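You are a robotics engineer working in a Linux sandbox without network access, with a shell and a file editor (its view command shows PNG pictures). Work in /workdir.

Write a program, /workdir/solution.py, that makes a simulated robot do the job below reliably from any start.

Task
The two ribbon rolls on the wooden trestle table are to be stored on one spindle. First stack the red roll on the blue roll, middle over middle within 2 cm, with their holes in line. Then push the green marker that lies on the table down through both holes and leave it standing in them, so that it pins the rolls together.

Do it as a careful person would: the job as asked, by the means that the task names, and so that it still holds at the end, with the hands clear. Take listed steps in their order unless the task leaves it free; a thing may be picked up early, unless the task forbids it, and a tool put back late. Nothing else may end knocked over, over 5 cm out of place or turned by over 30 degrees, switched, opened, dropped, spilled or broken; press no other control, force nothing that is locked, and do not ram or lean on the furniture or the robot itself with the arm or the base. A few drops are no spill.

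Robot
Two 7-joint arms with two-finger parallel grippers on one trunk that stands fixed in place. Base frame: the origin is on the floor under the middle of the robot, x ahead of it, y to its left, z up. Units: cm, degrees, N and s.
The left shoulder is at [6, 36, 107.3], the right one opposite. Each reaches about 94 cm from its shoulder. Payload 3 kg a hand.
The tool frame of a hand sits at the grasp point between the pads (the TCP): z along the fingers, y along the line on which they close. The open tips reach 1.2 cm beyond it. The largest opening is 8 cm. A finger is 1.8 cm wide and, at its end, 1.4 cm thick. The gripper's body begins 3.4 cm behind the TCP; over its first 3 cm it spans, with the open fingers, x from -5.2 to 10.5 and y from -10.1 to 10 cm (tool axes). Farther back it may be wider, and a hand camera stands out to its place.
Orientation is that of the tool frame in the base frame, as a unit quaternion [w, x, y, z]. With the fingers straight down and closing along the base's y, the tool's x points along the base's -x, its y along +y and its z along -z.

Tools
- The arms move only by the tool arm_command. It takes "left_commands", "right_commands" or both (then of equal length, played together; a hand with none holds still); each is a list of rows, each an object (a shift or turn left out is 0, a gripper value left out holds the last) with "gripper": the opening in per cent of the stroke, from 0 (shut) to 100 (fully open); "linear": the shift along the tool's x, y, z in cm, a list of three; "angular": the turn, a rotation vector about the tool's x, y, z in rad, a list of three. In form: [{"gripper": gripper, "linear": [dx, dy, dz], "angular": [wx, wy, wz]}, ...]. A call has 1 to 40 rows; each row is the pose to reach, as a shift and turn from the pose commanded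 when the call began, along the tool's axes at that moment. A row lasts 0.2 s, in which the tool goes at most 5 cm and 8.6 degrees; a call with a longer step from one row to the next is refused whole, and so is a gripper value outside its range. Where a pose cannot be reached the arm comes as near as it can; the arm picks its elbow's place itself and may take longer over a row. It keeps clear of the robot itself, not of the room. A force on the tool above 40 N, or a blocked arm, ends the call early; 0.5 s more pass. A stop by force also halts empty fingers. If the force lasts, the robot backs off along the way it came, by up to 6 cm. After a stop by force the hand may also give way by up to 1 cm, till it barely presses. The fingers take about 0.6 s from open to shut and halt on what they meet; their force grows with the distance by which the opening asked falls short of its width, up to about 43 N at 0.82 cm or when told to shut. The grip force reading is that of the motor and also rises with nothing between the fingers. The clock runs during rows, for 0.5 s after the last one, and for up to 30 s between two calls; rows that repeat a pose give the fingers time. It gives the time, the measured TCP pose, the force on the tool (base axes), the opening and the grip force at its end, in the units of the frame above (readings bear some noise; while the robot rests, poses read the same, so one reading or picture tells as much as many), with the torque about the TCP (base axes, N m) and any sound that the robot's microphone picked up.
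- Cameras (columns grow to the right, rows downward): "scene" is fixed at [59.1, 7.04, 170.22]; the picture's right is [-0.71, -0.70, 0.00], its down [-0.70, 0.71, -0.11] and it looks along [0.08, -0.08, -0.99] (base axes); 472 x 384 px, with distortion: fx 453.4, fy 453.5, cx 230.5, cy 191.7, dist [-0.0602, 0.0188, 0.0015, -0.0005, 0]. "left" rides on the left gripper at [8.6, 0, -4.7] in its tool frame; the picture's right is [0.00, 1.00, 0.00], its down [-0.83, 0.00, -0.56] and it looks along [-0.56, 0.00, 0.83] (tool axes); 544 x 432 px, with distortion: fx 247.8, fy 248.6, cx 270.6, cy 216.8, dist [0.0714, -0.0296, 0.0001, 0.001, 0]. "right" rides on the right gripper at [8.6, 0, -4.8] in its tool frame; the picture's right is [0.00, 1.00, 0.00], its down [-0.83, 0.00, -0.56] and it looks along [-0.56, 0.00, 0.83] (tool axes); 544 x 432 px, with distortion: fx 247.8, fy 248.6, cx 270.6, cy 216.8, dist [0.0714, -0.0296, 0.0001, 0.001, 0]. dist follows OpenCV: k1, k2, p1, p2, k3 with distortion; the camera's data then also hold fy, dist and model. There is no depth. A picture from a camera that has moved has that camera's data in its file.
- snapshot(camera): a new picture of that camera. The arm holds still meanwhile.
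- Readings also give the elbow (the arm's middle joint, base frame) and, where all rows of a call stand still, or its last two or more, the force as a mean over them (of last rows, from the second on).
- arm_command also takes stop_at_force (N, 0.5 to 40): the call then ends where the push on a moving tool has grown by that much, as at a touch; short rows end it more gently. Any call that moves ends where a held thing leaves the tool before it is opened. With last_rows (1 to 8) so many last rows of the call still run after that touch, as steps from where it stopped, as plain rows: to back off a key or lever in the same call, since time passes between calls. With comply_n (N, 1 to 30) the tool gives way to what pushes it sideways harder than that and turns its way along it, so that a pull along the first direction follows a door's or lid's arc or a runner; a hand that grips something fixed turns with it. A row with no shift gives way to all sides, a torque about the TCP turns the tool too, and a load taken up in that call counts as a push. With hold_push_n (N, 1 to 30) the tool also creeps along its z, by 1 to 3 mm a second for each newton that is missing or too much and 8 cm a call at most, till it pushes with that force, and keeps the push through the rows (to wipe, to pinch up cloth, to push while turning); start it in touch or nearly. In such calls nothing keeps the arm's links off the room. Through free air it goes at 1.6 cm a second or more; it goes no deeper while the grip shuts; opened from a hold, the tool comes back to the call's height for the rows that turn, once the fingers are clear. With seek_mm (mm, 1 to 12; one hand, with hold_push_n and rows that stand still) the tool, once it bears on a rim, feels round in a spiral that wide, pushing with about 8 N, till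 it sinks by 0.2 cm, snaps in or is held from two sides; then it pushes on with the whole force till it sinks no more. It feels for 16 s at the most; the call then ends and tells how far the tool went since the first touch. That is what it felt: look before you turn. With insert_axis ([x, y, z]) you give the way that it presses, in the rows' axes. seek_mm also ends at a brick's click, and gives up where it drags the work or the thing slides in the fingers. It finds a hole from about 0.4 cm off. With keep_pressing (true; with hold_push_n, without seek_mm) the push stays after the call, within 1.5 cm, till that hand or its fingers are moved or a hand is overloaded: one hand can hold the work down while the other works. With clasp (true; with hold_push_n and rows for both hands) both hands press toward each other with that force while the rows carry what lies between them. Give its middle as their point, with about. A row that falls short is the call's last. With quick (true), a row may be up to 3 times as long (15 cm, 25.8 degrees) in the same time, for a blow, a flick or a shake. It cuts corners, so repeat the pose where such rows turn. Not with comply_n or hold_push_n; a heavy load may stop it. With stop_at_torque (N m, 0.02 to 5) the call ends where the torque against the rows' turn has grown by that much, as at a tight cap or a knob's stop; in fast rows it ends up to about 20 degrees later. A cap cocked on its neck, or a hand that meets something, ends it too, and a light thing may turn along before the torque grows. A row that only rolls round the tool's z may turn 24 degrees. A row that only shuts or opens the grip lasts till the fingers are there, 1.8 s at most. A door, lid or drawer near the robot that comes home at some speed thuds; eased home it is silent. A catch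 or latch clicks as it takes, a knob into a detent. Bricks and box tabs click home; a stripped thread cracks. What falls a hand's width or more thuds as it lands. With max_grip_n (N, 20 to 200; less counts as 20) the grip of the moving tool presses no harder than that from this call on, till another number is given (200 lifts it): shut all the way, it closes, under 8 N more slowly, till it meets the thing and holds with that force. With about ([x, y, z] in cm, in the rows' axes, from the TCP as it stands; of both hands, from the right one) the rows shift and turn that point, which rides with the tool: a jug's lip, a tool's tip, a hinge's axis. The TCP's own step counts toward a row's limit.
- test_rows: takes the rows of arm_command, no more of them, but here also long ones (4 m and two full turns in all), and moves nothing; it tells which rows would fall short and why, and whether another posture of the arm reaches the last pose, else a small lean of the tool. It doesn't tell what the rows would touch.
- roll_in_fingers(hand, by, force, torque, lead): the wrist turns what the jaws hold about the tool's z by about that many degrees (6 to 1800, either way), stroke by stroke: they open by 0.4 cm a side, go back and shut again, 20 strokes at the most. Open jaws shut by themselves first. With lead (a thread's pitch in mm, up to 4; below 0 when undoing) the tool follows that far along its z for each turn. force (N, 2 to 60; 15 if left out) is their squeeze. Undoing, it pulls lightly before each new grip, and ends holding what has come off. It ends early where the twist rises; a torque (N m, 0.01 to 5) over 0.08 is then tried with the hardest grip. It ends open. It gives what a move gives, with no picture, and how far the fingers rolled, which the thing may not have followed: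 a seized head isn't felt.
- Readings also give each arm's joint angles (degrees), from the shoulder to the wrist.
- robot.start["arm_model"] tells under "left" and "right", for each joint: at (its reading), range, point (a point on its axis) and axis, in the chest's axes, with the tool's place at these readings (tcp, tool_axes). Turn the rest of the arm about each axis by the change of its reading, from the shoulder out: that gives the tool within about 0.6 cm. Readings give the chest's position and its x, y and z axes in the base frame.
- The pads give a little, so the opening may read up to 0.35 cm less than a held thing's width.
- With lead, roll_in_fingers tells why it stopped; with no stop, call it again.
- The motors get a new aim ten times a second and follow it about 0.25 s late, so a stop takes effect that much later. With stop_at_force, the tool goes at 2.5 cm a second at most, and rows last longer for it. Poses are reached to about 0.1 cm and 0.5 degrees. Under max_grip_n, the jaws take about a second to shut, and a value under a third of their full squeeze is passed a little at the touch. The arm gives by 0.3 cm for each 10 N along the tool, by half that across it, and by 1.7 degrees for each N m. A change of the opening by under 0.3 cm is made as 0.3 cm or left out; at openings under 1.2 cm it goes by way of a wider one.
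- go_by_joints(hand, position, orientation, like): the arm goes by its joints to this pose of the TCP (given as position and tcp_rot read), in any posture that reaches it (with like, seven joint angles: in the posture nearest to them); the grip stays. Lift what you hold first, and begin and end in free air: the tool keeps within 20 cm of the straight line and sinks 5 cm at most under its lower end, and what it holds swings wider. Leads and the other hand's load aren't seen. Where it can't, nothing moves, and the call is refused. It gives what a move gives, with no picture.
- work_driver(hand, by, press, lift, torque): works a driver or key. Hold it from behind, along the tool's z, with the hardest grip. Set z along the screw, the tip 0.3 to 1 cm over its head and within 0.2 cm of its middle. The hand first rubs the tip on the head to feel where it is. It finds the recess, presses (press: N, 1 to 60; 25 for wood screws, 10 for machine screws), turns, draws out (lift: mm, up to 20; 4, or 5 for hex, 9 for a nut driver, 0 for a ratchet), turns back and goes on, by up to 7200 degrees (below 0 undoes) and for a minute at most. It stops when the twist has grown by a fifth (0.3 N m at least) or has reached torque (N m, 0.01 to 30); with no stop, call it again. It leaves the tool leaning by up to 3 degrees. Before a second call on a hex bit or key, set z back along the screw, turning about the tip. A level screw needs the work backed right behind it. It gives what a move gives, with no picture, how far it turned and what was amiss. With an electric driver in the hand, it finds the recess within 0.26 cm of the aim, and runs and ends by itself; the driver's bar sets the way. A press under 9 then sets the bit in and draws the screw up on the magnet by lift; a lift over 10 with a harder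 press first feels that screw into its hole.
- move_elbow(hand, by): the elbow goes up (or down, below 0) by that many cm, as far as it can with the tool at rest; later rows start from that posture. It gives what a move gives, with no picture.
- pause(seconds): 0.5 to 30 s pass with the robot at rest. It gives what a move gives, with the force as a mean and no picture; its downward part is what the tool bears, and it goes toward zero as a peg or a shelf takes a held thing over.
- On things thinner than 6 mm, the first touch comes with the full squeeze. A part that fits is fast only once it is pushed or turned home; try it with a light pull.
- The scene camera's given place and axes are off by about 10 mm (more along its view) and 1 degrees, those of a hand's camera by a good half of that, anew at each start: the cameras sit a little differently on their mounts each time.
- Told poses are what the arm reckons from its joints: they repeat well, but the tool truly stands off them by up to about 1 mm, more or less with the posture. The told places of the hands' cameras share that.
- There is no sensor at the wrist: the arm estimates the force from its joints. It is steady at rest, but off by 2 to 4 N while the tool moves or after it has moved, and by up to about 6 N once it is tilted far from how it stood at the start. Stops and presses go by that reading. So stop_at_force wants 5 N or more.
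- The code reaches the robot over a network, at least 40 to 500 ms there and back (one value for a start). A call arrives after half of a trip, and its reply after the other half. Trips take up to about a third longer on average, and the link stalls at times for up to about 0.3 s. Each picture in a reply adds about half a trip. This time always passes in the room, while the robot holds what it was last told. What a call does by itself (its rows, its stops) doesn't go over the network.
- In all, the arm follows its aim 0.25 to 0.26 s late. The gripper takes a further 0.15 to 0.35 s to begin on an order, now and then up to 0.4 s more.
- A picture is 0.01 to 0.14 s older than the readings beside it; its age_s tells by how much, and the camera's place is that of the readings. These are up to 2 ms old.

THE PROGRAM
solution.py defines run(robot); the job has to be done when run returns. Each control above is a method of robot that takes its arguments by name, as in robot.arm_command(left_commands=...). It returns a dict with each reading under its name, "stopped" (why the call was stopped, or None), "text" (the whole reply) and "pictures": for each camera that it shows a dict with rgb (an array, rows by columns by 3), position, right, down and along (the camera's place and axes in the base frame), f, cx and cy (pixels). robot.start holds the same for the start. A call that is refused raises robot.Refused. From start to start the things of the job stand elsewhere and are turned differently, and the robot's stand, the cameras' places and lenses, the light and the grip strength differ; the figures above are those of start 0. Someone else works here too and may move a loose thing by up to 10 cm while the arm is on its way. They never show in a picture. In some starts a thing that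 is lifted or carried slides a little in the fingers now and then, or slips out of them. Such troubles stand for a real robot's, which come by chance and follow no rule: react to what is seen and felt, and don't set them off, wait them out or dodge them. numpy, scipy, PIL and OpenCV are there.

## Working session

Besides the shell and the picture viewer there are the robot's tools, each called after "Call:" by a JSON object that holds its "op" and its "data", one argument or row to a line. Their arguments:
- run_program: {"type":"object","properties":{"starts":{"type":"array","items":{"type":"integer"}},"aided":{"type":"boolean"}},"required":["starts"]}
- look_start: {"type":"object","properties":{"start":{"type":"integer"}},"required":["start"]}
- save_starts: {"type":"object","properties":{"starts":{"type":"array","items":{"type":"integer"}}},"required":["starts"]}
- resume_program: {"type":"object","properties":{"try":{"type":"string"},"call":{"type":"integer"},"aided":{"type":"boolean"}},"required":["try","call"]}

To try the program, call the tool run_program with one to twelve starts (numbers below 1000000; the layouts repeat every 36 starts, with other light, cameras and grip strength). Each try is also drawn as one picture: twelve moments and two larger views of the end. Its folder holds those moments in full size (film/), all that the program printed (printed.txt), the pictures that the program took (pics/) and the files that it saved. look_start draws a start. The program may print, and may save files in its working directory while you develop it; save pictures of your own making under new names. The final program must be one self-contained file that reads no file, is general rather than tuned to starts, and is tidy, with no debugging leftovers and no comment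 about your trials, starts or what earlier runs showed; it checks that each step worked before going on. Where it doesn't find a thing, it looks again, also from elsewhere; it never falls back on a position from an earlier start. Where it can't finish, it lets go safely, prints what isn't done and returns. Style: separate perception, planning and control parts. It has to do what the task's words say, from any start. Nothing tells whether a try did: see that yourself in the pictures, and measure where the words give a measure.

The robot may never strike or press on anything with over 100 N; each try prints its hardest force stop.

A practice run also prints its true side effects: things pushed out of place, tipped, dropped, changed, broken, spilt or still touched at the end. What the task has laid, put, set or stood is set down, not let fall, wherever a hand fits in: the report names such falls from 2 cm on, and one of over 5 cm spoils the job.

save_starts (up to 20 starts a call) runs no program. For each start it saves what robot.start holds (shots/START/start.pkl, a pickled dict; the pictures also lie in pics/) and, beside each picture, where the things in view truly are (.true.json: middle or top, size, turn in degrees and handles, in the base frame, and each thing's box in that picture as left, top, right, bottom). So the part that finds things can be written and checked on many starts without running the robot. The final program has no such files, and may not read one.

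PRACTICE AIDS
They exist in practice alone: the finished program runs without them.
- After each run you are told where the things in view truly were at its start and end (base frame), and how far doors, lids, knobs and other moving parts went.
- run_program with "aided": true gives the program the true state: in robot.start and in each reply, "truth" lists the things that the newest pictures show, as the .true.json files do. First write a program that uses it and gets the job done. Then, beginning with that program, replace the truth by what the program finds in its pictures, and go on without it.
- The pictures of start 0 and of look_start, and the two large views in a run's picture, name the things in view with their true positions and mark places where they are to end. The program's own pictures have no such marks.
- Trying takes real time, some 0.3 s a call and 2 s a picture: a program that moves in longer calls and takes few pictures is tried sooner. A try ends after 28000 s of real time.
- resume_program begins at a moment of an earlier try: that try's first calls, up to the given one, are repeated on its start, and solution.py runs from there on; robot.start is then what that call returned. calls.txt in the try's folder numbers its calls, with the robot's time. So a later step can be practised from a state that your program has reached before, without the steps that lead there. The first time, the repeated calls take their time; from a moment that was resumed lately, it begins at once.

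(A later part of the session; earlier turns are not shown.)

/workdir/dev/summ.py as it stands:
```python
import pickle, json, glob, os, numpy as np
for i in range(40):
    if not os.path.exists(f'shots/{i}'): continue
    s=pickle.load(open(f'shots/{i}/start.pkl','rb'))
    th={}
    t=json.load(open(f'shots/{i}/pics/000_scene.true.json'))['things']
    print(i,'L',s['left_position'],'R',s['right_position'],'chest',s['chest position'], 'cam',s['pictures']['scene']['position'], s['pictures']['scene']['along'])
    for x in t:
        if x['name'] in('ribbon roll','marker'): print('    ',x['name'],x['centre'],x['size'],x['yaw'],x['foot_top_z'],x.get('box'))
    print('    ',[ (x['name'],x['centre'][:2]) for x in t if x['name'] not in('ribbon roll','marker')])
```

```bash
cd /workdir && cat src/i_control.py
```

```text
# ======================================================================================
# Control
# ======================================================================================

class Setback(Exception):
    """A step didn't work; the job goes on from what is known by then."""


class Mover:
    """Moves the hands, and keeps track of their readings and of what they hold."""
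    GRIP_FORCE = 35
    TOUCH_FORCE = 6

    def __init__(self, robot, planner):
        self.robot, self.planner = robot, planner
        self.hand = None
        self.load = None
        self.note(robot.start)

    @property
    def pose(self):
        return tool_pose(self.reading, self.hand)

    @property
    def opening(self):
        return self.reading[self.hand + "_grip_width"]

    def note(self, reading):
        self.reading = reading
        for hand in HANDS:
            self.planner.postures[hand] = np.radians(reading[hand + "_joint angles"])

    def call(self, control, may_touch=False, **arguments):
        """Run one control of the robot. Gives whether a touch ended it; any other stop is a setback."""
        try:
            self.note(control(**arguments))
        except self.robot.Refused as refusal:
            raise Setback(f"a move was refused: {refusal}") from refusal
        stopped = self.reading["stopped"]
        if self.load and ("held thing" in (stopped or "") or self.opening < LEAST_WIDTH[self.load.name]):
            name, self.load = self.load.name, None
            raise Setback(f"the {TITLES[name]} slipped out of the fingers")
        if stopped and not (may_touch and "as much as was asked" in stopped):
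            raise Setback(f"a move {stopped}")
        return bool(stopped)

    def command(self, rows, **arguments):
        return self.call(self.robot.arm_command, **{self.hand + "_commands": rows}, **arguments)

    def rows_to(self, goal, shares):
        shift = self.pose.to_local(goal.origin)
        twist = Rotation.from_matrix(self.pose.axes.T @ goal.axes).as_rotvec()
        return [{"linear": (share * shift).tolist(), "angular": (share * twist).tolist()} for share in shares]

    def glide(self, goal, tolerance=0.15):
        """Go to the goal in a straight line, easing in and out."""
        for _ in range(2):
            distance = np.linalg.norm(goal.origin - self.pose.origin)
            angle = Rotation.from_matrix(self.pose.axes.T @ goal.axes).magnitude()
            count = min(int(max(distance / 1.8, angle / 0.07)) + 2, 40)
            self.command(self.rows_to(goal, (1 - np.cos(np.linspace(0, np.pi, count + 1)[1:])) / 2))
            if np.linalg.norm(goal.origin - self.pose.origin) < tolerance:
                return
        if np.linalg.norm(goal.origin - self.pose.origin) > tolerance + 0.4:
            self.planner.blocked.append(goal)
            raise Setback("the hand fell short of a pose")

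    def rise(self, by):
        self.glide(self.pose.shifted(by * UP), tolerance=1.5)

    def lower(self, goal, beyond=0.0, early=0.5):
        """Go down to the goal and `beyond` it, slowly at the end, until something is touched. Gives the
        height of the touch over the goal, or None. A touch more than `early` too high is tried twice."""
        end = goal.shifted(-beyond * UP)
        for force in (self.TOUCH_FORCE, self.TOUCH_FORCE + 3):
            way = max(self.pose.origin[2] - end.origin[2], 0.1)
            slow = min(beyond + 0.6, way)
            marks = np.concatenate([np.linspace(0, way - slow, min(int((way - slow) / 0.35) + 2, 26))[1:],
                                    np.linspace(way - slow, way, min(int(slow / 0.12) + 2, 16))[1:]])
            if not self.command(self.rows_to(end, marks / way), may_touch=True, stop_at_force=force):
                return None
            height = self.pose.origin[2] - goal.origin[2]
            if height < early:
                break
        return height

    def set_opening(self, width):
        for _ in range(3):
            if abs(self.opening - width) > 0.4:
                self.command([{"gripper": 100 * width / FULL_OPENING}] * 3)

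    def shut(self):
        self.command([{"gripper": 0}], max_grip_n=self.GRIP_FORCE)
        for _ in range(4):
            before = self.opening
            self.command([{"gripper": 0}])
            if abs(self.opening - before) < 0.05:
                return

    def let_go(self):
        name, self.load = self.load.name, None
        self.set_opening(MARKER_OPENING + 1.0 if name == "marker" else FULL_OPENING)

    def extra_balls(self):
        return load_balls(self.load) if self.load else finger_balls(self.opening)

    def travel(self, hand, posture):
        """Bring a hand into a posture through free air, with the other hand parked."""
        other = HANDS[1 - HANDS.index(hand)]
        self.follow_route(other, self.planner.parking[other])
        self.follow_route(hand, posture)

    def follow_route(self, hand, posture):
        if np.abs(self.planner.postures[hand] - posture).max() < 0.1 and posture is self.planner.parking[hand]:
            return
        self.hand = hand
        route = self.planner.route(hand, posture, self.extra_balls())
        if route is None:
            self.planner.blocked.append(self.planner.arms[hand].pose(posture))
            raise Setback("there is no clear way to the next pose")
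        for waypoint in route:
            pose = self.planner.arms[hand].pose(waypoint)
            x, y, z, w = Rotation.from_matrix(pose.axes).as_quat()
            self.call(self.robot.go_by_joints, hand=hand, position=pose.origin.tolist(),
                      orientation=[w, x, y, z], like=np.degrees(waypoint).tolist())


TITLES = {"red": "red roll", "blue": "blue roll", "marker": "marker"}
LEAST_WIDTH = {"red": 5.0, "marker": 0.7}
MOST_WIDTH = {"red": 7.1, "marker": 2.0}


class Job:
    """Works toward the goal step by step, and after any setback from what it then finds."""
    MOST_STEPS = 24
    WELL_STACKED = 0.6

    def __init__(self, robot):
        self.robot = robot
        self.world = World()
        self.planner = Planner(robot.start, self.world)
        self.mover = Mover(robot, self.planner)
        self.pinned = False

    @property
    def stacked(self):
        return self.world.stack_offset() < self.WELL_STACKED

    def run(self):
        self.search_start_pictures()
        for _ in range(self.MOST_STEPS):
            try:
                self.step()
            except Setback as setback:
                print(f"Setback: {setback}.")
                self.get_clear()
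            if self.pinned:
                break
        self.finish()

    def step(self):
        load = self.mover.load
        missing = [name for name in World.NAMES if name not in self.world.things and not (load and load.name == name)]
        if self.world.surroundings is None:
            self.survey()
        elif missing and (missing[0] != "marker" or self.stacked):
            self.search(missing[0])
        elif load is None:
            self.fetch("marker" if self.stacked else "red")
        else:
            wanted = load.name == "red" or self.stacked
            option = self.planner.cheapest(self.planner.goal_options(self.mover.hand, load)) if wanted else None
            if option is None:
                self.lay_down()
            elif load.name == "red":
                self.stack(option)
            else:
                self.pin(option)

    def get_clear(self):
        """After a setback, lift the hand off the table and open it if it holds nothing."""
        mover = self.mover
        if mover.hand is None:
            return
        try:
            height = mover.pose.origin[2] - self.world.table
            clear = 15.0 if mover.load and mover.load.name == "marker" else 9.0
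            if height < clear:
                mover.rise(clear - height)
            if mover.load is None:
                mover.set_opening(FULL_OPENING)
        except Setback as setback:
            print(f"Setback: {setback}.")

    def finish(self):
        try:
            if self.mover.load:
                self.lay_down()
            if self.mover.hand:
                self.mover.follow_route(self.mover.hand, self.planner.parking[self.mover.hand])
        except Setback as setback:
            print(f"Setback: {setback}.")
        if self.pinned:
            print("Done: the red roll lies on the blue one, and the marker stands in both holes.")
        elif self.stacked:
            print("Not done: the rolls are stacked, but the marker doesn't stand in them.")
        else:
            print("Not done: the rolls are not stacked, and the marker doesn't pin them.")

    # ---- Looking

    def picture(self, camera=None):
        camera = camera or self.mover.hand
        return self.world.view(self.robot.snapshot(camera=camera), camera)

    def table_middle(self, scene):
        """Where the scene camera's line of sight meets the table."""
        along = scene.pose.axes[:, 2]
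        return scene.pose.origin + along * (self.world.table - scene.pose.origin[2]) / along[2]

    def search_start_pictures(self):
        scene = self.world.view(self.robot.start, "scene")
        for name in World.NAMES:
            self.world.sight(scene, name, self.table_middle(scene), 50)
        for hand in HANDS:
            self.world.sight_known(self.world.view(self.robot.start, hand))

    def survey(self):
        """Take pictures from high above the things: they give the surroundings and what was hidden."""
        world, mover = self.world, self.mover
        middle = self.table_middle(world.view(self.robot.start, "scene"))
        points = np.array([thing.point for thing in world.things.values()] or [middle])
        hand = self.planner.nearest_hand(world.things["red"].point if "red" in world.things else middle)
        first, poses = self.planner.plan_overview(hand, points)
        if first is None:
            hand = HANDS[1 - HANDS.index(hand)]
            first, poses = self.planner.plan_overview(hand, points)
        if first is None:
            raise Setback("no hand gets above the table")
        mover.travel(hand, first.approach)
        views = []
        for pose in poses:
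            if views:
                mover.glide(pose, tolerance=2.0)
            views.append(self.picture())
            world.sight_known(views[-1])
            for name in set(World.NAMES) - set(world.things):
                world.sight(views[-1], name, middle, 45)
        views = [world.calibration.correct(view) for view in views]
        clouds = [measure_depth(view, (before, after), world.table)
                  for before, view, after in zip(views, views[1:], views[2:])]
        world.surroundings = Surroundings(*map(np.concatenate, zip(*clouds)), world.table)

    def look_at(self, point, hands=HANDS, unlike=None):
        """Bring a hand's camera near a point and take a picture."""
        hands = (self.mover.hand,) if self.mover.load else hands
        option = self.planner.plan_look(hands, point, self.mover.extra_balls(), unlike)
        if option is None:
            raise Setback("no hand gets a view of a place")
        self.mover.travel(option.hand, option.approach)
        return self.picture()

    def search(self, name):
        """Look for a thing whose place isn't known: from here, from above with the arms out of the
        way, and then from close by."""
        world, mover = self.world, self.mover
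        here = mover.pose.origin
        if world.sight(self.picture(), name, here, 30):
            return
        scene = self.picture("scene")
        if world.sight(scene, name, self.table_middle(scene), 50):
            return
        if mover.load:
            self.lay_down()
        mover.travel(mover.hand, self.planner.parking[mover.hand])
        for camera in ("scene", *HANDS):
            if world.sight(self.picture(camera), name, self.table_middle(scene), 50):
                return
        self.survey()
        if name not in world.things:
            raise Setback(f"the {TITLES[name]} is nowhere to be seen")

    def confirm(self, view, name, planned):
        """Where a thing is now, provided that this is close to where the plan has it."""
        thing = self.world.sight(view, name) or self.world.sight(view, name, reach=14)
        if thing is None:
            self.world.place(name, None)
        if thing is None or not thing.near(planned, 1.6, 12):
            raise Setback(f"the {TITLES[name]} is not where it was")
        return thing

    def calibrate(self, grasp):
        """Look at a roll with the hand turned away from how it will grasp, if its camera needs that."""
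        rolls = [self.world.things[colour].point for colour in ("red", "blue")]
        nearest = rolls[0] if self.stacked else min(rolls, key=lambda point: self.planner.range_to(grasp.hand, point))
        option = self.planner.plan_look((grasp.hand,), nearest, finger_balls(FULL_OPENING), grasp.pose.axes)
        if option is not None:
            self.mover.travel(option.hand, option.approach)
            self.world.sight_known(self.picture())

    def measure_load(self, view):
        """Measure how the load lies in the fingers. Gives whether that differs from what was planned with."""
        load, tool = self.mover.load, self.mover.pose
        last = load.thing.carried_by(tool)
        if load.name == "marker":
            thing = find_held_marker(view, tool, last, load.sense)
        else:
            thing = find_held_roll(view, tool, last)
        if thing is None:
            return False
        load.thing = thing.seen_from(tool)
        return not thing.near(last, 1.2, 8)

    # ---- Handling

    def fetch(self, name):
        """Go to a thing, look at it twice on the way down, take it and lift it."""
        world, mover = self.world, self.mover
        planned = world.things[name]
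        grasp = self.planner.plan_grasp(name, mover.hand)
        if grasp is None:
            view = self.look_at(planned.point)
            self.confirm(view, name, planned)
            raise Setback(f"no grasp of the {TITLES[name]} is in reach and clear")
        if not world.calibration.is_sure_of(grasp.hand):
            self.calibrate(grasp)
        mover.travel(grasp.hand, grasp.approach)
        mover.set_opening(MARKER_OPENING if name == "marker" else FULL_OPENING)
        thing = self.confirm(self.picture(), name, planned)
        mover.glide(planned.bring_along(grasp.pose, thing).shifted(3.2 * UP))
        thing = self.confirm(self.picture(), name, planned)
        pose = planned.bring_along(grasp.pose, thing)
        touch = mover.lower(pose, beyond=0.6 if name == "marker" else 0.0, early=0.6)
        if touch is not None and touch > 0.6:
            self.planner.blocked.append(pose)
            raise Setback(f"the hand met something on its way down to the {TITLES[name]}")
        if touch is not None:
            if name == "marker":
                world.calibration.add_touch(mover.pose.origin[2] - tip_depth(mover.pose.axes, MARKER_OPENING))
            mover.glide(mover.pose.shifted(0.1 * UP))
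        mover.shut()
        if not LEAST_WIDTH[name] < mover.opening < MOST_WIDTH[name]:
            mover.set_opening(MARKER_OPENING if name == "marker" else FULL_OPENING)
            raise Setback(f"the fingers didn't close on the {TITLES[name]}")
        held = thing.seen_from(mover.pose)
        held.point[1] = 0.0
        mover.load = Load(name, held, mover.pose.axes[2])
        world.place(name, None)
        mover.rise(7.0)
        self.measure_load(self.picture())

    def stack(self, option):
        """Set the held red roll on the blue one, and look whether they lie in line."""
        world, mover = self.world, self.mover
        planned = world.things["blue"]
        mover.travel(option.hand, option.approach)
        view = self.picture()
        blue = self.confirm(view, "blue", planned)
        goal = Roll(blue.point + ROLL_HEIGHT * UP, UP)

        def aim(view):
            if self.measure_load(view):
                raise Setback("the red roll has shifted in the fingers")
            return mover.load.thing.carried_by(mover.pose).bring_along(mover.pose, goal)

        mover.glide(aim(view).shifted(1.2 * UP))
        pose = aim(self.picture())
        if np.linalg.norm((pose.origin - mover.pose.origin)[:2]) > 0.15:
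            mover.glide(pose.shifted(1.0 * UP))
        touch = mover.lower(pose, beyond=0.7)
        if touch is None or touch > 0.7:
            if touch is not None:
                self.planner.blocked.append(pose)
            raise Setback("the red roll didn't come to rest on the blue one")
        mover.let_go()
        world.place("red", goal)
        mover.rise(7.0)
        if world.sight_stack(self.look_at(goal.point, (mover.hand,)), reach=12) is None:
            world.place("red", None)
        if not self.stacked:
            raise Setback("the red roll doesn't lie in line on the blue one")

    def pin(self, option):
        """Push the held marker down through both holes to the table, leave it and look whether it stands."""
        world, mover = self.world, self.mover
        planned, sense = world.things["red"], mover.load.sense
        mover.travel(option.hand, option.approach)
        view = self.picture()
        if world.sight_stack(view) is None:
            world.place("red", None)
        if not self.stacked or not world.things["red"].near(planned, 1.6, 12):
            raise Setback("the stack is not where it was")
        goal = Marker(self.planner.hole() + MARKER_LENGTH / 2 * UP, -sense * UP)

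        def aim(view):
            if self.measure_load(view):
                raise Setback("the marker has shifted in the fingers")
            return mover.load.thing.carried_by(mover.pose).bring_along(mover.pose, goal)

        above = (2 * ROLL_HEIGHT + 1.2) * UP
        mover.glide(aim(view).shifted(above))
        pose = aim(self.picture())
        if np.linalg.norm((pose.origin - mover.pose.origin)[:2]) > 0.15:
            mover.glide(pose.shifted(above))
        touch = mover.lower(pose, beyond=1.0, early=1.0)
        if touch is not None and touch > 1.4:
            raise Setback("the marker didn't go down through both holes")
        mover.let_go()
        world.place("marker", goal)
        mover.glide(path_to_pin(mover.pose)[-1], tolerance=1.5)
        view = self.picture()
        red = world.sight_stack(view)
        marker = red and find_standing_marker(view, red, sense)
        world.place("marker", marker)
        self.pinned = marker is not None and world.stack_offset() < 1.6
        if not self.pinned:
            raise Setback("the marker doesn't stand in the holes")

    def lay_down(self):
        """Lay the load on a free place of the table, from where it can be taken anew."""
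        mover = self.mover
        load = mover.load
        option = self.planner.cheapest(self.planner.stopover_options(mover.hand, load))
        if option is None:
            raise Setback(f"there is no free place for the {TITLES[load.name]}")
        mover.travel(option.hand, option.approach)
        touch = mover.lower(option.pose, beyond=1.0, early=1.0)
        if touch is not None and touch > 1.5:
            self.planner.blocked.append(option.pose)
            raise Setback(f"the {TITLES[load.name]} met something on its way down")
        laid = load.thing.carried_by(option.pose)
        mover.let_go()
        self.world.place(load.name, laid)
        mover.rise(10.0)
        self.confirm(self.picture(), load.name, laid)


def run(robot):
    Job(robot).run()
```

```bash
cd /workdir && cat src/c_roll.py src/d_marker.py src/e_stereo.py src/f_calib.py src/f_world.py
```

```text
def ring_candidates(view, middle, reach, colour, normal=UP, count=4):
    """Places in a plane where the picture has the two circles of a roll's face, the best first."""
    step = 0.1 if reach < 15 and view.pixel_size(middle) < 0.12 else 0.2
    points, rgb, seen = view.flatten(middle, reach + 4.5, step, normal)
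    rgb = cv2.GaussianBlur(rgb, (0, 0), 0.12 / step)
    gx, gy = (cv2.Sobel(rgb, cv2.CV_32F, *order) / (8 * step) for order in ((1, 0), (0, 1)))
    xx, yy, xy = (np.sum(product, axis=-1) for product in (gx * gx, gy * gy, gx * gy))
    scale = (seen / (xx + yy + 50.0 ** 2)).astype(np.float32)
    ticks = np.arange(-round(4.4 / step), round(4.4 / step) + 1) * step
    radius, angle = np.hypot(*np.meshgrid(ticks, ticks)), np.arctan2(*np.meshgrid(ticks, ticks)[::-1])

    def average(image, kernel, factor=1.0):
        return cv2.filter2D(image, -1, (kernel * factor / kernel.sum()).astype(np.float32))

    def roundness(size):
        band = np.exp(-0.5 * ((radius - size) / 0.1) ** 2)
        return (average((xx - yy) * scale, band, np.cos(2 * angle))
                + average(2 * xy * scale, band, np.sin(2 * angle)))

    coloured = average((tint(rgb, colour) > 0.05).astype(np.float32) * seen.astype(np.float32),
                       (radius > HOLE_RADIUS) & (radius < ROLL_RADIUS))
    score = np.sqrt(np.maximum(roundness(HOLE_RADIUS), 0) * np.maximum(roundness(ROLL_RADIUS), 0))
    score *= 0.6 + 0.4 * coloured
    peaks = (score == ndimage.maximum_filter(score, int(1.0 / step))) & (score > 0.1)
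    peaks &= np.linalg.norm(points - middle, axis=-1) <= reach
    return points[peaks][np.argsort(-score[peaks])[:count]]


def fit_roll(view, guess, may_lean=False):
    """Fit the rim and the hole of a roll's upper face. Gives the roll and the share of edge found."""
    count = 60
    first, second = plane_axes(guess.axis)
    ring = spokes(guess.axis, count)
    radii = np.repeat([HOLE_RADIUS, ROLL_RADIUS], count)[:, None]

    def leaned(parameters):
        return turn(parameters[3] * first + parameters[4] * second)

    def outline(parameters):
        outward = np.tile(ring @ leaned(parameters).T, (2, 1))
        return parameters[:3] + radii * outward, outward

    give = 0.5 if may_lean else 1e-4
    wide = max(2.0, 0.3 / view.pixel_size(guess.point))
    parameters, on_edge = fit_outline(view, outline, [*guess.point, 0, 0], np.array([3, 3, 3, give, give]),
                                      (wide, wide, max(1.5, wide / 2), 1.5))
    support = min(on_edge[:count].mean(), on_edge[count:].mean() + 0.15)
    return Roll(parameters[:3], leaned(parameters) @ guess.axis), support


def roll_has_colour(view, roll, colour):
    """Whether the face has the colour or, where it glares, the wall that shows has."""
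    ring = spokes(roll.axis, 40)
    face = np.stack([roll.point + size * ring for size in (1.8, 2.4, 3.0)])
    rgb = view.sample(view.project(face))
    coloured = tint(rgb, colour) > 0.05
    if coloured.mean() > 0.5:
        return True
    facing = ring @ unit(view.pose.origin - roll.point) > 0.2
    if not facing.any() or (coloured | (rgb.min(axis=-1) > 0.6 * rgb.max(axis=-1))).mean() < 0.8:
        return False
    wall = np.stack([roll.point + ROLL_RADIUS * ring[facing] - depth * roll.axis for depth in (0.8, 1.6)])
    return (tint(view.sample(view.project(wall)), colour) > 0.05).mean() > 0.5


def find_roll(view, colour, middle, reach, normal=UP, may_lean=False):
    """The roll of that colour whose face lies within `reach` of `middle`, about in its plane."""
    best, best_support = None, 0.6
    for place in ring_candidates(view, middle, reach, colour, normal):
        roll, support = fit_roll(view, Roll(place, normal), may_lean)
        if support > best_support and roll_has_colour(view, roll, colour):
            best, best_support = roll, support
            if support > 0.85:
                break
    return best


def find_held_roll(view, tool, last):
    """The red roll between the fingers, which may have slid or swung since it was `last` known."""
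    jaw = tool.axes[:, 1]
    for pitch in np.radians([0, 12, -12, 24, -24, 36, -36]):
        normal = turn(pitch * jaw) @ last.axis
        for drop in (0.0, 0.5, 1.0, -0.5):
            for place in ring_candidates(view, last.point - drop * normal, 1.8, "red", normal, count=1):
                roll, support = fit_roll(view, Roll(place, normal), may_lean=True)
                if support > 0.7 and abs((roll.point - tool.origin) @ jaw) < 0.8:
                    return roll
    return None


def find_lower_roll(view, upper):
    """The blue roll under the red one, from the foot of its wall where that faces the camera."""
    ring = spokes(UP, 72)
    ring = ring[ring @ unit((view.pose.origin - upper.point) * [1, 1, 0]) > 0.4]
    level = upper.point[2] - 2 * ROLL_HEIGHT
    blue = (100 * np.clip(tint(cv2.GaussianBlur(view.rgb, (0, 0), 0.7), "blue"), -0.2, 0.2)).astype(np.float32)

    def outline(place):
        return np.append(place, level) + ROLL_RADIUS * ring, ring

    wide = 1.0 / view.pixel_size(upper.point)
    place, on_edge = fit_outline(view, outline, upper.point[:2], 2.0, (wide, wide / 2, 2.0), blue, -1)
    return Roll(np.append(place, level + ROLL_HEIGHT), UP) if on_edge.mean() > 0.6 else None


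def find_lying_marker(view, middle, reach):
    """The green rod of the marker's size that lies in the level plane through `middle`."""
    step = 0.08 if reach < 15 else 0.15
    points, rgb, seen = view.flatten(middle, reach + MARKER_LENGTH / 2 + 1, step)
    green = (tint(cv2.GaussianBlur(rgb, (0, 0), 0.8), "green") > 0.0) & seen
    green = ndimage.binary_closing(ndimage.binary_opening(green), iterations=int(0.25 / step))
    labels, _ = ndimage.label(green)
    cut_off = set(labels[ndimage.binary_dilation(~seen, iterations=2)])
    best, best_miss = None, 1.5
    for label in 1 + np.flatnonzero(np.bincount(labels.ravel())[1:] * step ** 2 > 6.0):
        body = points[labels == label]
        centroid = body.mean(axis=0)
        axis = np.linalg.svd(body - centroid, full_matrices=False)[2][0]
        along = (body - centroid) @ axis
        low, high = along.min(), along.max()
        width = len(body) * step ** 2 / (high - low)
        spread = np.std((body - centroid) @ np.cross(UP, axis))
        miss = abs(high - low - MARKER_LENGTH + 0.2)
        if miss < best_miss and 0.7 < width < 2.4 and spread < 0.75 and label not in cut_off:
            pointed = 1 if np.sum(along > high - 1.5) < np.sum(along < low + 1.5) else -1
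            best, best_miss = Marker(centroid + axis * (low + high) / 2, pointed * axis), miss
    return best


def marker_outline(marker, eye, stations):
    """Points of the marker's outline as seen from `eye`, at these distances from its middle toward
    the tip, and the directions that lead out of it there."""
    radii = np.interp(stations, [-MARKER_LENGTH / 2, -MARKER_LENGTH / 2 + 0.6, -1.5, -1.1,
                                 MARKER_LENGTH / 2 - MARKER_CONE, MARKER_LENGTH / 2],
                      MARKER_RADIUS * np.array([0.7, 1.07, 1.07, 1.0, 1.0, 0.15]))
    aside = unit(np.cross(marker.axis, marker.point - eye))
    outward = np.repeat([aside, -aside], len(stations), axis=0)
    spine = np.tile(marker.point + stations[:, None] * marker.axis, (2, 1))
    return spine + np.tile(radii, 2)[:, None] * outward, outward


def best_marker(view, guesses, sense, length):
    """The guess whose last `length` cm toward one end agree best with the green in the picture,
    and that agreement (1 at best)."""
    green = (tint(cv2.GaussianBlur(view.rgb, (0, 0), 0.8), "green") > 0.0).astype(np.float32)
    stations = sense * np.linspace(MARKER_LENGTH / 2 - length, MARKER_LENGTH / 2 - 0.2, 16)
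    inside, outside = [], []
    for guess in guesses:
        points, outward = marker_outline(guess, view.pose.origin, stations)
        beyond = guess.end(sense) + sense * np.linspace(0.2, 1.0, 6)[:, None] * guess.axis
        inside.append(points - 0.15 * outward)
        outside.append(np.vstack([points + 0.2 * outward, beyond]))
    scores = (view.sample(view.project(np.array(inside)), green).mean(axis=1)
              - view.sample(view.project(np.array(outside)), green).mean(axis=1))
    return guesses[int(np.argmax(scores))], float(scores.max())


def find_held_marker(view, tool, last, sense):
    """The marker between the fingers, which may have slid or swung since it was `last` known.
    Both are in the base frame; `sense` names the end that sticks out toward the camera."""
    jaw = tool.axes[:, 1]
    pinch = last.point + ((tool.origin - last.point) @ last.axis) * last.axis
    reach = sense * (last.end(sense) - pinch) @ last.axis

    def shifted(slide, pitch, sink=0.0, aside=0.0, yaw=0.0):
        normal = np.cross(jaw, last.axis)
        axis = turn(pitch * jaw + yaw * normal) @ last.axis
        return Marker(pinch + sink * normal + aside * jaw + sense * (reach + slide - MARKER_LENGTH / 2) * axis, axis)

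    grid = [(slide, pitch, 0.0, aside, 0.0) for slide in np.arange(-3, 3.1, 0.25)
            for pitch in np.radians(np.arange(-36, 37, 4)) for aside in (-0.25, -0.12, 0, 0.12, 0.25)]
    guesses = [shifted(*values) for values in grid]
    guess, score = best_marker(view, guesses, sense, min(reach - 2.0, 6.0))
    if score < 0.55:
        return None
    start = np.array(grid[next(k for k, other in enumerate(guesses) if other is guess)])
    stations = sense * np.linspace(MARKER_LENGTH / 2 - (reach + start[0] - 2.0), MARKER_LENGTH / 2 - 0.3, 36)
    green = view.rgb @ np.array([-0.6, 1.0, -0.4], np.float32)

    def outline(values):
        return marker_outline(shifted(*values), view.pose.origin, stations)

    values, on_edge = fit_outline(view, outline, start, np.array([1.0, 0.2, 0.05, 0.3, 0.05]), (5, 3, 2), green, -1, 1.0)
    return shifted(*values) if on_edge.mean() > 0.5 else guess


def find_standing_marker(view, stack, sense):
    """The marker standing on the table in the hole of the stack, with that end down."""
    rim = [np.zeros(3), *(0.35 * spokes(UP, 8)), *(0.7 * spokes(UP, 16))]
    guesses = []
    for offset in rim:
        for foot in (-1.8, -1.0, 0.0, 0.8):
            bottom = stack.point - 2 * ROLL_HEIGHT * UP + foot * offset
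            rising = unit(stack.point + offset - bottom)
            guesses.append(Marker(bottom + MARKER_LENGTH / 2 * rising, -sense * rising))
    marker, score = best_marker(view, guesses, -sense, MARKER_LENGTH - 2 * ROLL_HEIGHT - 0.8)
    return marker if score > 0.45 else None


def finger_free(view):
    """The part of a hand camera's picture in which the fingers never show."""
    rows, columns = np.indices(view.rgb.shape[:2])
    below = (rows - view.centre[1]) / view.focal[1]
    aside = np.abs(columns - view.centre[0]) / view.focal[0]
    return (below < 0.22) | (below < aside - 0.42) | (aside < 0.22)


def measure_depth(reference, others, table):
    """Points in space for the textured pixels of a picture, by comparing it with pictures taken a
    few cm beside it on level planes from below the table to high above it.
    Also gives the area that each point stands for."""
    height = reference.pose.origin[2] - table
    levels = reference.pose.origin[2] - 1 / np.linspace(1 / (height + 7), 1 / (height - 28), 110)
    rows, columns = np.indices(reference.rgb.shape[:2])
    matrix = np.array([[reference.focal[0], 0, reference.centre[0]], [0, reference.focal[1], reference.centre[1]],
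                       [0, 0, 1]])
    pixels = np.stack([columns, rows], axis=-1).reshape(-1, 1, 2).astype(np.float32)
    rays = cv2.undistortPoints(pixels, matrix, reference.distortion).reshape(*rows.shape, 2)
    rays = np.dstack([rays, np.ones(rows.shape)]) @ reference.pose.axes.T
    rays /= np.maximum(-rays[..., 2:], 0.2)

    def detail(view):
        grey = np.log(view.rgb.mean(axis=-1) + 15)
        return cv2.GaussianBlur(grey, (0, 0), 0.8) - cv2.GaussianBlur(grey, (0, 0), 3.0)

    def window(image):
        return cv2.blur(image, (9, 9))

    own = detail(reference)
    energy = window(own * own)
    coarse = cv2.resize(rays, None, fx=0.125, fy=0.125, interpolation=cv2.INTER_AREA)
    matches = np.ones((len(levels), *rows.shape), np.float32)
    for other in others:
        theirs = np.where(finger_free(other), detail(other), 0).astype(np.float32)
        for match, level in zip(matches, levels):
            pixels = other.project(reference.pose.origin + (reference.pose.origin[2] - level) * coarse)
            pixels = cv2.resize(pixels.astype(np.float32), rows.shape[::-1])
            warped = cv2.remap(theirs, pixels, None, cv2.INTER_LINEAR)
            np.minimum(match, 2 * window(own * warped) / (energy + window(warped * warped) + 2e-5), out=match)
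    best, peak = matches.argmax(axis=0), matches.max(axis=0)
    rival = np.where(np.abs(np.arange(len(levels))[:, None, None] - best) > 4, matches, -1).max(axis=0)
    sure = (peak > 0.7) & (rival < peak - 0.12) & (best > 0) & (best < len(levels) - 1) & finger_free(reference)
    points = reference.pose.origin + (reference.pose.origin[2] - levels[best])[..., None] * rays
    return points[sure], (np.linalg.norm(points[sure] - reference.pose.origin, axis=1) / reference.focal[0]) ** 2


class Surroundings:
    """How far the table extends and what stands on it, on a grid of 1 cm, from measured points.
    The things of the job are too low to count."""
    CORNER = np.array([0.0, -130.0])
    SHAPE = (135, 260, 50)
    LOWEST = 4

    def __init__(self, points, areas, table):
        self.table = table
        level = np.median(points[np.abs(points[:, 2] - table) < 2.5, 2])
        cells = np.column_stack([points[:, :2] - self.CORNER, points[:, 2] - level + 0.5])
        covered = np.histogramdd(cells, self.SHAPE, [(0, size) for size in self.SHAPE], weights=areas)[0]
        solid = (covered > 0.15) & (27 * ndimage.uniform_filter(covered, 3) > 2.5)
        flat = ndimage.binary_closing(solid[:, :, 0], iterations=5)
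        labels, _ = ndimage.label(flat)
        top = ndimage.binary_fill_holes(labels == 1 + np.argmax(np.bincount(labels[flat], minlength=2)[1:]))
        self.inland = ndimage.distance_transform_edt(top)
        solid[:, :, :self.LOWEST] = False
        columns = np.logical_or.accumulate(solid[:, :, ::-1], axis=2)[:, :, ::-1]
        self.room = ndimage.distance_transform_edt(~columns) - 0.5 if columns.any() else np.full(self.SHAPE, 99.0)

    def distance(self, points):
        """How far the points are from anything that stands on the table."""
        cells = np.concatenate([points[..., :2] - self.CORNER - 0.5, points[..., 2:] - self.table], axis=-1)
        return ndimage.map_coordinates(self.room, np.moveaxis(cells, -1, 0), order=1, mode="nearest")

    def places(self, border):
        """Places on the table that lie at least that far from its edge."""
        cells = 2 * np.argwhere(self.inland[::2, ::2] >= border)
        return np.column_stack([cells + self.CORNER + 0.5, np.full(len(cells), self.table)])


class Calibration:
    """A Kalman filter over the table's height, the places of the rolls and the way the hand cameras
    sit on their mounts. A roll that lies still and is seen from several sides tells all of them."""
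    PLACE = {"red": slice(1, 3), "blue": slice(3, 5)}
    MOUNT = {"left": slice(5, 11), "right": slice(11, 17)}
    ANYWHERE = 100.0

    def __init__(self):
        self.state = np.concatenate([[TABLE_HEIGHT], np.zeros(16)])
        self.covariance = np.diag(np.array([0.25] + 4 * [self.ANYWHERE] + 2 * (3 * [0.45] + 3 * [0.007])) ** 2)

    @property
    def table(self):
        return float(self.state[0])

    def correct(self, view):
        if view.name in self.MOUNT:
            mount = self.state[self.MOUNT[view.name]]
            view.pose = Pose(view.told.to_base(mount[:3]), view.told.axes @ turn(mount[3:]))
        return view

    def is_sure_of(self, hand):
        return np.sqrt(np.diag(self.covariance)[self.MOUNT[hand]][:2]).max() < 0.2

    def release(self, colour):
        """Give up what is known of the place of a roll that has moved."""
        place = self.PLACE[colour]
        self.covariance[place, :] = self.covariance[:, place] = 0
        self.covariance[place, place] = self.ANYWHERE ** 2 * np.eye(2)

    def add(self, view, colour, roll, layer):
        """Take in a roll that lies on the table (layer 1) or on the other roll (layer 2).
        Gives the improved roll, or None if the sighting doesn't fit that height."""
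        place, seen = self.PLACE[colour], view.pose.to_local(roll.point)
        distance, ray = np.linalg.norm(seen), unit(seen)
        noise = ((0.05 + 0.002 * distance) ** 2 * np.eye(3)
                 + (0.05 + 0.0003 * distance ** 2) ** 2 * np.outer(ray, ray))
        slopes = np.zeros((3, len(self.state)))
        slopes[:, 0], slopes[:, place] = view.pose.axes[2], view.pose.axes[:2].T
        slopes[:, self.MOUNT[view.name]] = np.hstack([-np.eye(3), cross_matrix(seen)])
        surprise = seen - view.pose.to_local(np.append(self.state[place], self.table + layer * ROLL_HEIGHT))
        for _ in range(2):
            weights = np.linalg.inv(slopes @ self.covariance @ slopes.T + noise)
            if surprise @ weights @ surprise < 16:
                self.update(slopes, weights, surprise)
                self.correct(view)
                return Roll(np.append(self.state[place], self.table + layer * ROLL_HEIGHT), UP)
            self.release(colour)
        return None

    def add_touch(self, height):
        """Take in the height at which the fingertips met the table."""
        weight = 1 / (self.covariance[0, 0] + 0.1 ** 2)
        self.update(np.eye(1, len(self.state)), np.array([[weight]]), np.array([height - self.table]))

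    def update(self, slopes, weights, surprise):
        gain = self.covariance @ slopes.T @ weights
        self.state = self.state + gain @ surprise
        self.covariance = self.covariance - gain @ slopes @ self.covariance
        self.covariance = (self.covariance + self.covariance.T) / 2


class World:
    """What is known of the things of the job and of their surroundings."""
    NAMES = ("red", "blue", "marker")

    def __init__(self):
        self.calibration = Calibration()
        self.surroundings = None
        self.things = {}

    @property
    def table(self):
        return self.calibration.table

    def view(self, reply, camera):
        return self.calibration.correct(View(camera, reply["pictures"][camera]))

    def layer(self, roll):
        """1 for a roll that lies on the table, 2 for one that lies on another roll."""
        return int(np.clip(round((roll.point[2] - self.table) / ROLL_HEIGHT), 1, 2))

    def stack_offset(self):
        """How far the red roll lies off the blue one's middle; infinite if it isn't lying on it."""
        red, blue = self.things.get("red"), self.things.get("blue")
        if red is None or blue is None or self.layer(red) != 2 or angle_between(red.axis, UP) > 0.01:
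            return np.inf
        return float(np.linalg.norm((red.point - blue.point)[:2]))

    def place(self, name, thing):
        """Note where the robot has put a thing, or with None that it is no longer where it was."""
        if name != "marker":
            self.calibration.release(name)
        if thing is None:
            self.things.pop(name, None)
        else:
            self.things[name] = thing

    def sight(self, view, name, around=None, reach=2.5):
        """Look for a thing within `reach` of a place, by default its last one, and note it if found."""
        last = self.things.get(name)
        around = last.point if around is None else around
        if name == "marker":
            thing = find_lying_marker(view, np.append(around[:2], self.table + MARKER_RADIUS), reach)
        else:
            thing = self.sight_roll(view, name, around, reach, self.layer(last) if last else 1)
        if thing is not None:
            self.things[name] = thing
        return thing

    def sight_roll(self, view, colour, around, reach, layer):
        close = view.name in HANDS and np.linalg.norm(around - view.pose.origin) < 32
        for tried in (layer, 3 - layer) if close and colour == "red" else (layer,):
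            height = self.table + tried * ROLL_HEIGHT
            roll = find_roll(view, colour, np.append(around[:2], height), reach)
            if roll is None:
                continue
            if view.name in HANDS:
                roll = self.calibration.add(view, colour, roll, self.layer(roll) if close else tried)
            else:
                ray = roll.point - view.pose.origin
                roll = Roll(view.pose.origin + ray * (height - view.pose.origin[2]) / ray[2], UP)
            if roll is not None:
                return roll
        return None

    def sight_known(self, view):
        """Refresh every thing that this picture shows about where it was."""
        for name in list(self.things):
            if view.shows(view.project(self.things[name].point), 10):
                self.sight(view, name, reach=4.5)

    def sight_stack(self, view, reach=2.5):
        """Look at the red roll and, if it lies on the blue one, at that too."""
        red = self.sight(view, "red", reach=reach)
        if red is not None and self.layer(red) == 2:
            blue = find_lower_roll(view, red)
            if blue is not None:
                self.place("blue", blue)
        return red
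```

```bash
cd /workdir && cat dev/lib.py dev/logger.py dev/t_plan.py dev/t_dbg.py dev/build.sh dev/tile.py; nproc; free -g | head -2; ls runs runs/*
```

```text
import glob, pickle, json, numpy as np, cv2, os
src=''.join(open(f).read() for f in sorted(glob.glob('/workdir/src/*.py')))
open('/tmp/sol_dev.py','w').write(src)
exec(compile(src,'/tmp/sol_dev.py','exec'))
def load(i): return pickle.load(open(f'/workdir/shots/{i}/start.pkl','rb'))
def truth(i):
    t=json.load(open(f'/workdir/shots/{i}/pics/000_scene.true.json'))['things']
    r=[x for x in t if x['name']=='ribbon roll']; m=[x for x in t if x['name']=='marker'][0]
    return r[0],r[1],m
def picview(path):
    c=json.load(open(path[:-4]+'.json')); c['rgb']=cv2.imread(path)[:,:,::-1]
    return View(os.path.basename(path)[4:-4],c)
np.set_printoptions(precision=2,suppress=True,linewidth=170)


# ---- development logger (not part of the final program)
import functools, time as _time
np.set_printoptions(precision=2, suppress=True, linewidth=220)
_log = open('log.txt', 'w')
def _p(*a): print(*a, file=_log, flush=True)
_truth = {}
def _fmt(x):
    if isinstance(x, Thing): return f'{type(x).__name__}({x.point} {x.axis})'
    if isinstance(x, Option): return f'Option({x.hand} {x.pose.origin} z{x.pose.axes[:,2]} q{np.degrees(x.approach).round()} c{x.cost:.1f})'
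    if isinstance(x, float): return f'{x:.2f}'
    if isinstance(x, (str, int, bool, type(None))): return str(x)
    if isinstance(x, View): return x.name
    return '.'
def _wrap(owner, name):
    f = getattr(owner, name) if not isinstance(owner, dict) else owner[name]
    @functools.wraps(f)
    def g(*a, **k):
        t = _time.process_time()
        try: r = f(*a, **k)
        except Setback as e: _p('   !!', name, e); raise
        _p('   ', name, *[_fmt(x) for x in a[1:] if _fmt(x) != '.'], '->', _fmt(r), f'[{_time.process_time()-t:.1f}s]' if _time.process_time()-t > 1 else '')
        return r
    if isinstance(owner, dict): owner[name] = g
    else: setattr(owner, name, g)
for _n in ('find_held_marker', 'find_held_roll', 'find_lower_roll', 'find_standing_marker'): _wrap(globals(), _n)
_wrap(World, 'sight'); _wrap(Planner, 'plan_grasp'); _wrap(Mover, 'lower')
for _n in ('survey', 'search', 'fetch', 'stack', 'pin', 'lay_down', 'calibrate'): _wrap(Job, _n)
class _Robot:
    def __init__(self, r): self.r, self.start, self.Refused, self.n = r, r.start, r.Refused, 0; self.job = None
    def __getattr__(self, name):
        def g(**k):
            self.n += 1
            try: r = getattr(self.r, name)(**k)
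            except self.Refused as e: _p(self.n, name, 'REFUSED', e); raise
            if name == 'snapshot':
                tr = [(t['centre'], t['yaw'], t['tilt']) for t in r.get('truth', []) if t['name'] in ('ribbon roll', 'marker') and t['centre'][0] < 96]
                _p(self.n, 'snap', k['camera'], tr)
                j = self.job
                _snaps.append(dict(n=self.n, pic=r['pictures'][k['camera']], camera=k['camera'], truth=r.get('truth'), calib=j.world.calibration.state.copy(), tool=(j.mover.pose.origin, j.mover.pose.axes) if j.mover.hand else None,
                                   load=j.mover.load and (j.mover.load.name, j.mover.load.thing.point, j.mover.load.thing.axis), things={a: (b.point, b.axis) for a, b in j.world.things.items()}))
            elif 'clock' in r:
                h = k.get('hand') or ('left' if 'left_commands' in k else 'right')
                _p(self.n, name[:3], h[0], r['clock'], r[h+'_position'], np.round(r[h+'_joint angles']), 'F', r[h+'_ft_force'], 'w', r[h+'_grip_width'], (r['stopped'] or '')[:75])
            return r
        return g
_snaps = []
def run(robot):
    import pickle
    rb = _Robot(robot); job = Job(rb); rb.job = job
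    try: job.run()
    finally:
        _p('calib', job.world.calibration.state[0], job.world.calibration.state[5:])
        s = job.world.surroundings
        pickle.dump(dict(snaps=_snaps, room=s and (s.room < 0).sum(2).astype(np.uint8), inland=s and s.inland.astype(np.float32)), open('snaps.pkl', 'wb'))
from lib import *
import sys,time
for i in range(36):
    s=load(i); r,b,m=truth(i); W=World(); P=Planner(s,W)
    for h in HANDS: P.postures[h]=np.radians(s[h+'_joint angles'])
    W.things={'red':Roll(np.array(r['centre'])+[0,0,1.2],UP),'blue':Roll(np.array(b['centre'])+[0,0,1.2],UP),'marker':Marker(np.array(m['centre']),heading(np.radians(m['yaw']-90)))}
    P.stopover_options=lambda h,l:[]
    t0=time.time(); ov=P.plan_overview(P.nearest_hand(W.things['red'].point),np.array([t.point for t in W.things.values()]))[0]
    g=P.plan_grasp('red',None); line=f'{i:2d} ov {ov and round(ov.cost,1)} '
    def d(g,name):
        if g is None: return 'RELAY'.ljust(60)
        L=Load(name,W.things[name].seen_from(g.pose),g.pose.axes[2]); o=P.goal_options(g.hand,L)[0]
        return f'{g.hand[0]} t{np.degrees(np.arccos(-g.pose.axes[2,2])):.0f} s{L.sense} c{g.cost:.1f} {np.degrees(g.approach[2:]).round().astype(int)} c{o.cost:.1f} {np.degrees(o.approach[2:]).round().astype(int)}'
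    line+=d(g,'red'); W.things['red']=Roll(W.things['blue'].point+2.4*UP,UP)
    line+=' | '+d(P.plan_grasp('marker',g and g.hand),'marker'); print(re.sub(' +',' ',line) if (re:=__import__('re')) else 0,f'{time.time()-t0:.1f}s')
from lib import *
def setup(i):
    s=load(i); r,b,m=truth(i); W=World(); P=Planner(s,W)
    for h in HANDS: P.postures[h]=np.radians(s[h+'_joint angles'])
    W.things={'red':Roll(np.array(r['centre'])+[0,0,1.2],UP),'blue':Roll(np.array(b['centre'])+[0,0,1.2],UP),'marker':Marker(np.array(m['centre']),heading(np.radians(m['yaw']-90)))}
    return W,P
def show(P,h,pose,extra,skip):
    A=P.arms[h]; sd=A.seeds(pose.origin[None]).reshape(-1,7); q,ok=A.inverse(*stack_poses([pose]*4),sd)
    g=P.gaps(h,q,extra,skip); k=np.argmax(ok*(1+A.margin(q))-np.linalg.norm(A.forward(q)[0]-pose.origin,axis=1))
    print('  ',h,pose.origin,ok*1,np.degrees(q[k]).round(),'miss',np.linalg.norm(A.pose(q[k]).origin-pose.origin).round(2),'gaps',g[0][k,len(extra):].min().round(1),g[1][k].round(1),g[2][k].round(1))
W,P=setup(0); f,poses=P.plan_overview('left',np.array([t.point for t in W.things.values()]))
for p in poses[::3]: show(P,'left',p,finger_balls(8),())
for i in (8,25):
    W,P=setup(i); W.things['red']=Roll(W.things['blue'].point+2.4*UP,UP); print(i)
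    for c,ps in marker_grasps(W.things['marker'],76,True):
        for h in HANDS: show(P,h,ps[0],finger_balls(4),('marker',))
cd /workdir; if [ "$1" = final ]; then cat src/*.py > solution.py; else cat src/*.py dev/logger.py > solution.py; fi; python3 -m pyflakes solution.py 2>/dev/null; python3 -c "import ast;ast.parse(open('solution.py').read())"
import sys, cv2, numpy as np
out,cols,scale=sys.argv[1],int(sys.argv[2]),float(sys.argv[3])
ims=[cv2.imread(f) for f in sys.argv[4:]]
h=max(i.shape[0] for i in ims); w=max(i.shape[1] for i in ims)
ims=[cv2.putText(cv2.copyMakeBorder(i,0,h-i.shape[0],0,w-i.shape[1],0),f.split('/')[-1][:-4],(4,16),0,0.55,(0,255,255),1) for i,f in zip(ims,sys.argv[4:])]
while len(ims)%cols: ims.append(ims[0]*0)
im=np.vstack([np.hstack(ims[r:r+cols]) for r in range(0,len(ims),cols)])
cv2.imwrite(out,cv2.resize(im,None,fx=scale,fy=scale,interpolation=cv2.INTER_AREA if scale<1 else cv2.INTER_CUBIC))
2
               total        used        free      shared  buff/cache   available
Mem:               3           0           3           0           0           3
runs:
003_start0
004_start0
004_start1
004_start24
004_start30

runs/003_start0:
calls.txt
film
film.png
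pics
printed.txt
solution.py

runs/004_start0:
calls.txt
film
film.png
pics
printed.txt
solution.py

runs/004_start1:
calls.txt
film
film.png
pics
printed.txt
solution.py

runs/004_start24:
calls.txt
film
film.png
pics
printed.txt
solution.py

runs/004_start30:
calls.txt
film
film.png
pics
printed.txt
solution.py
```

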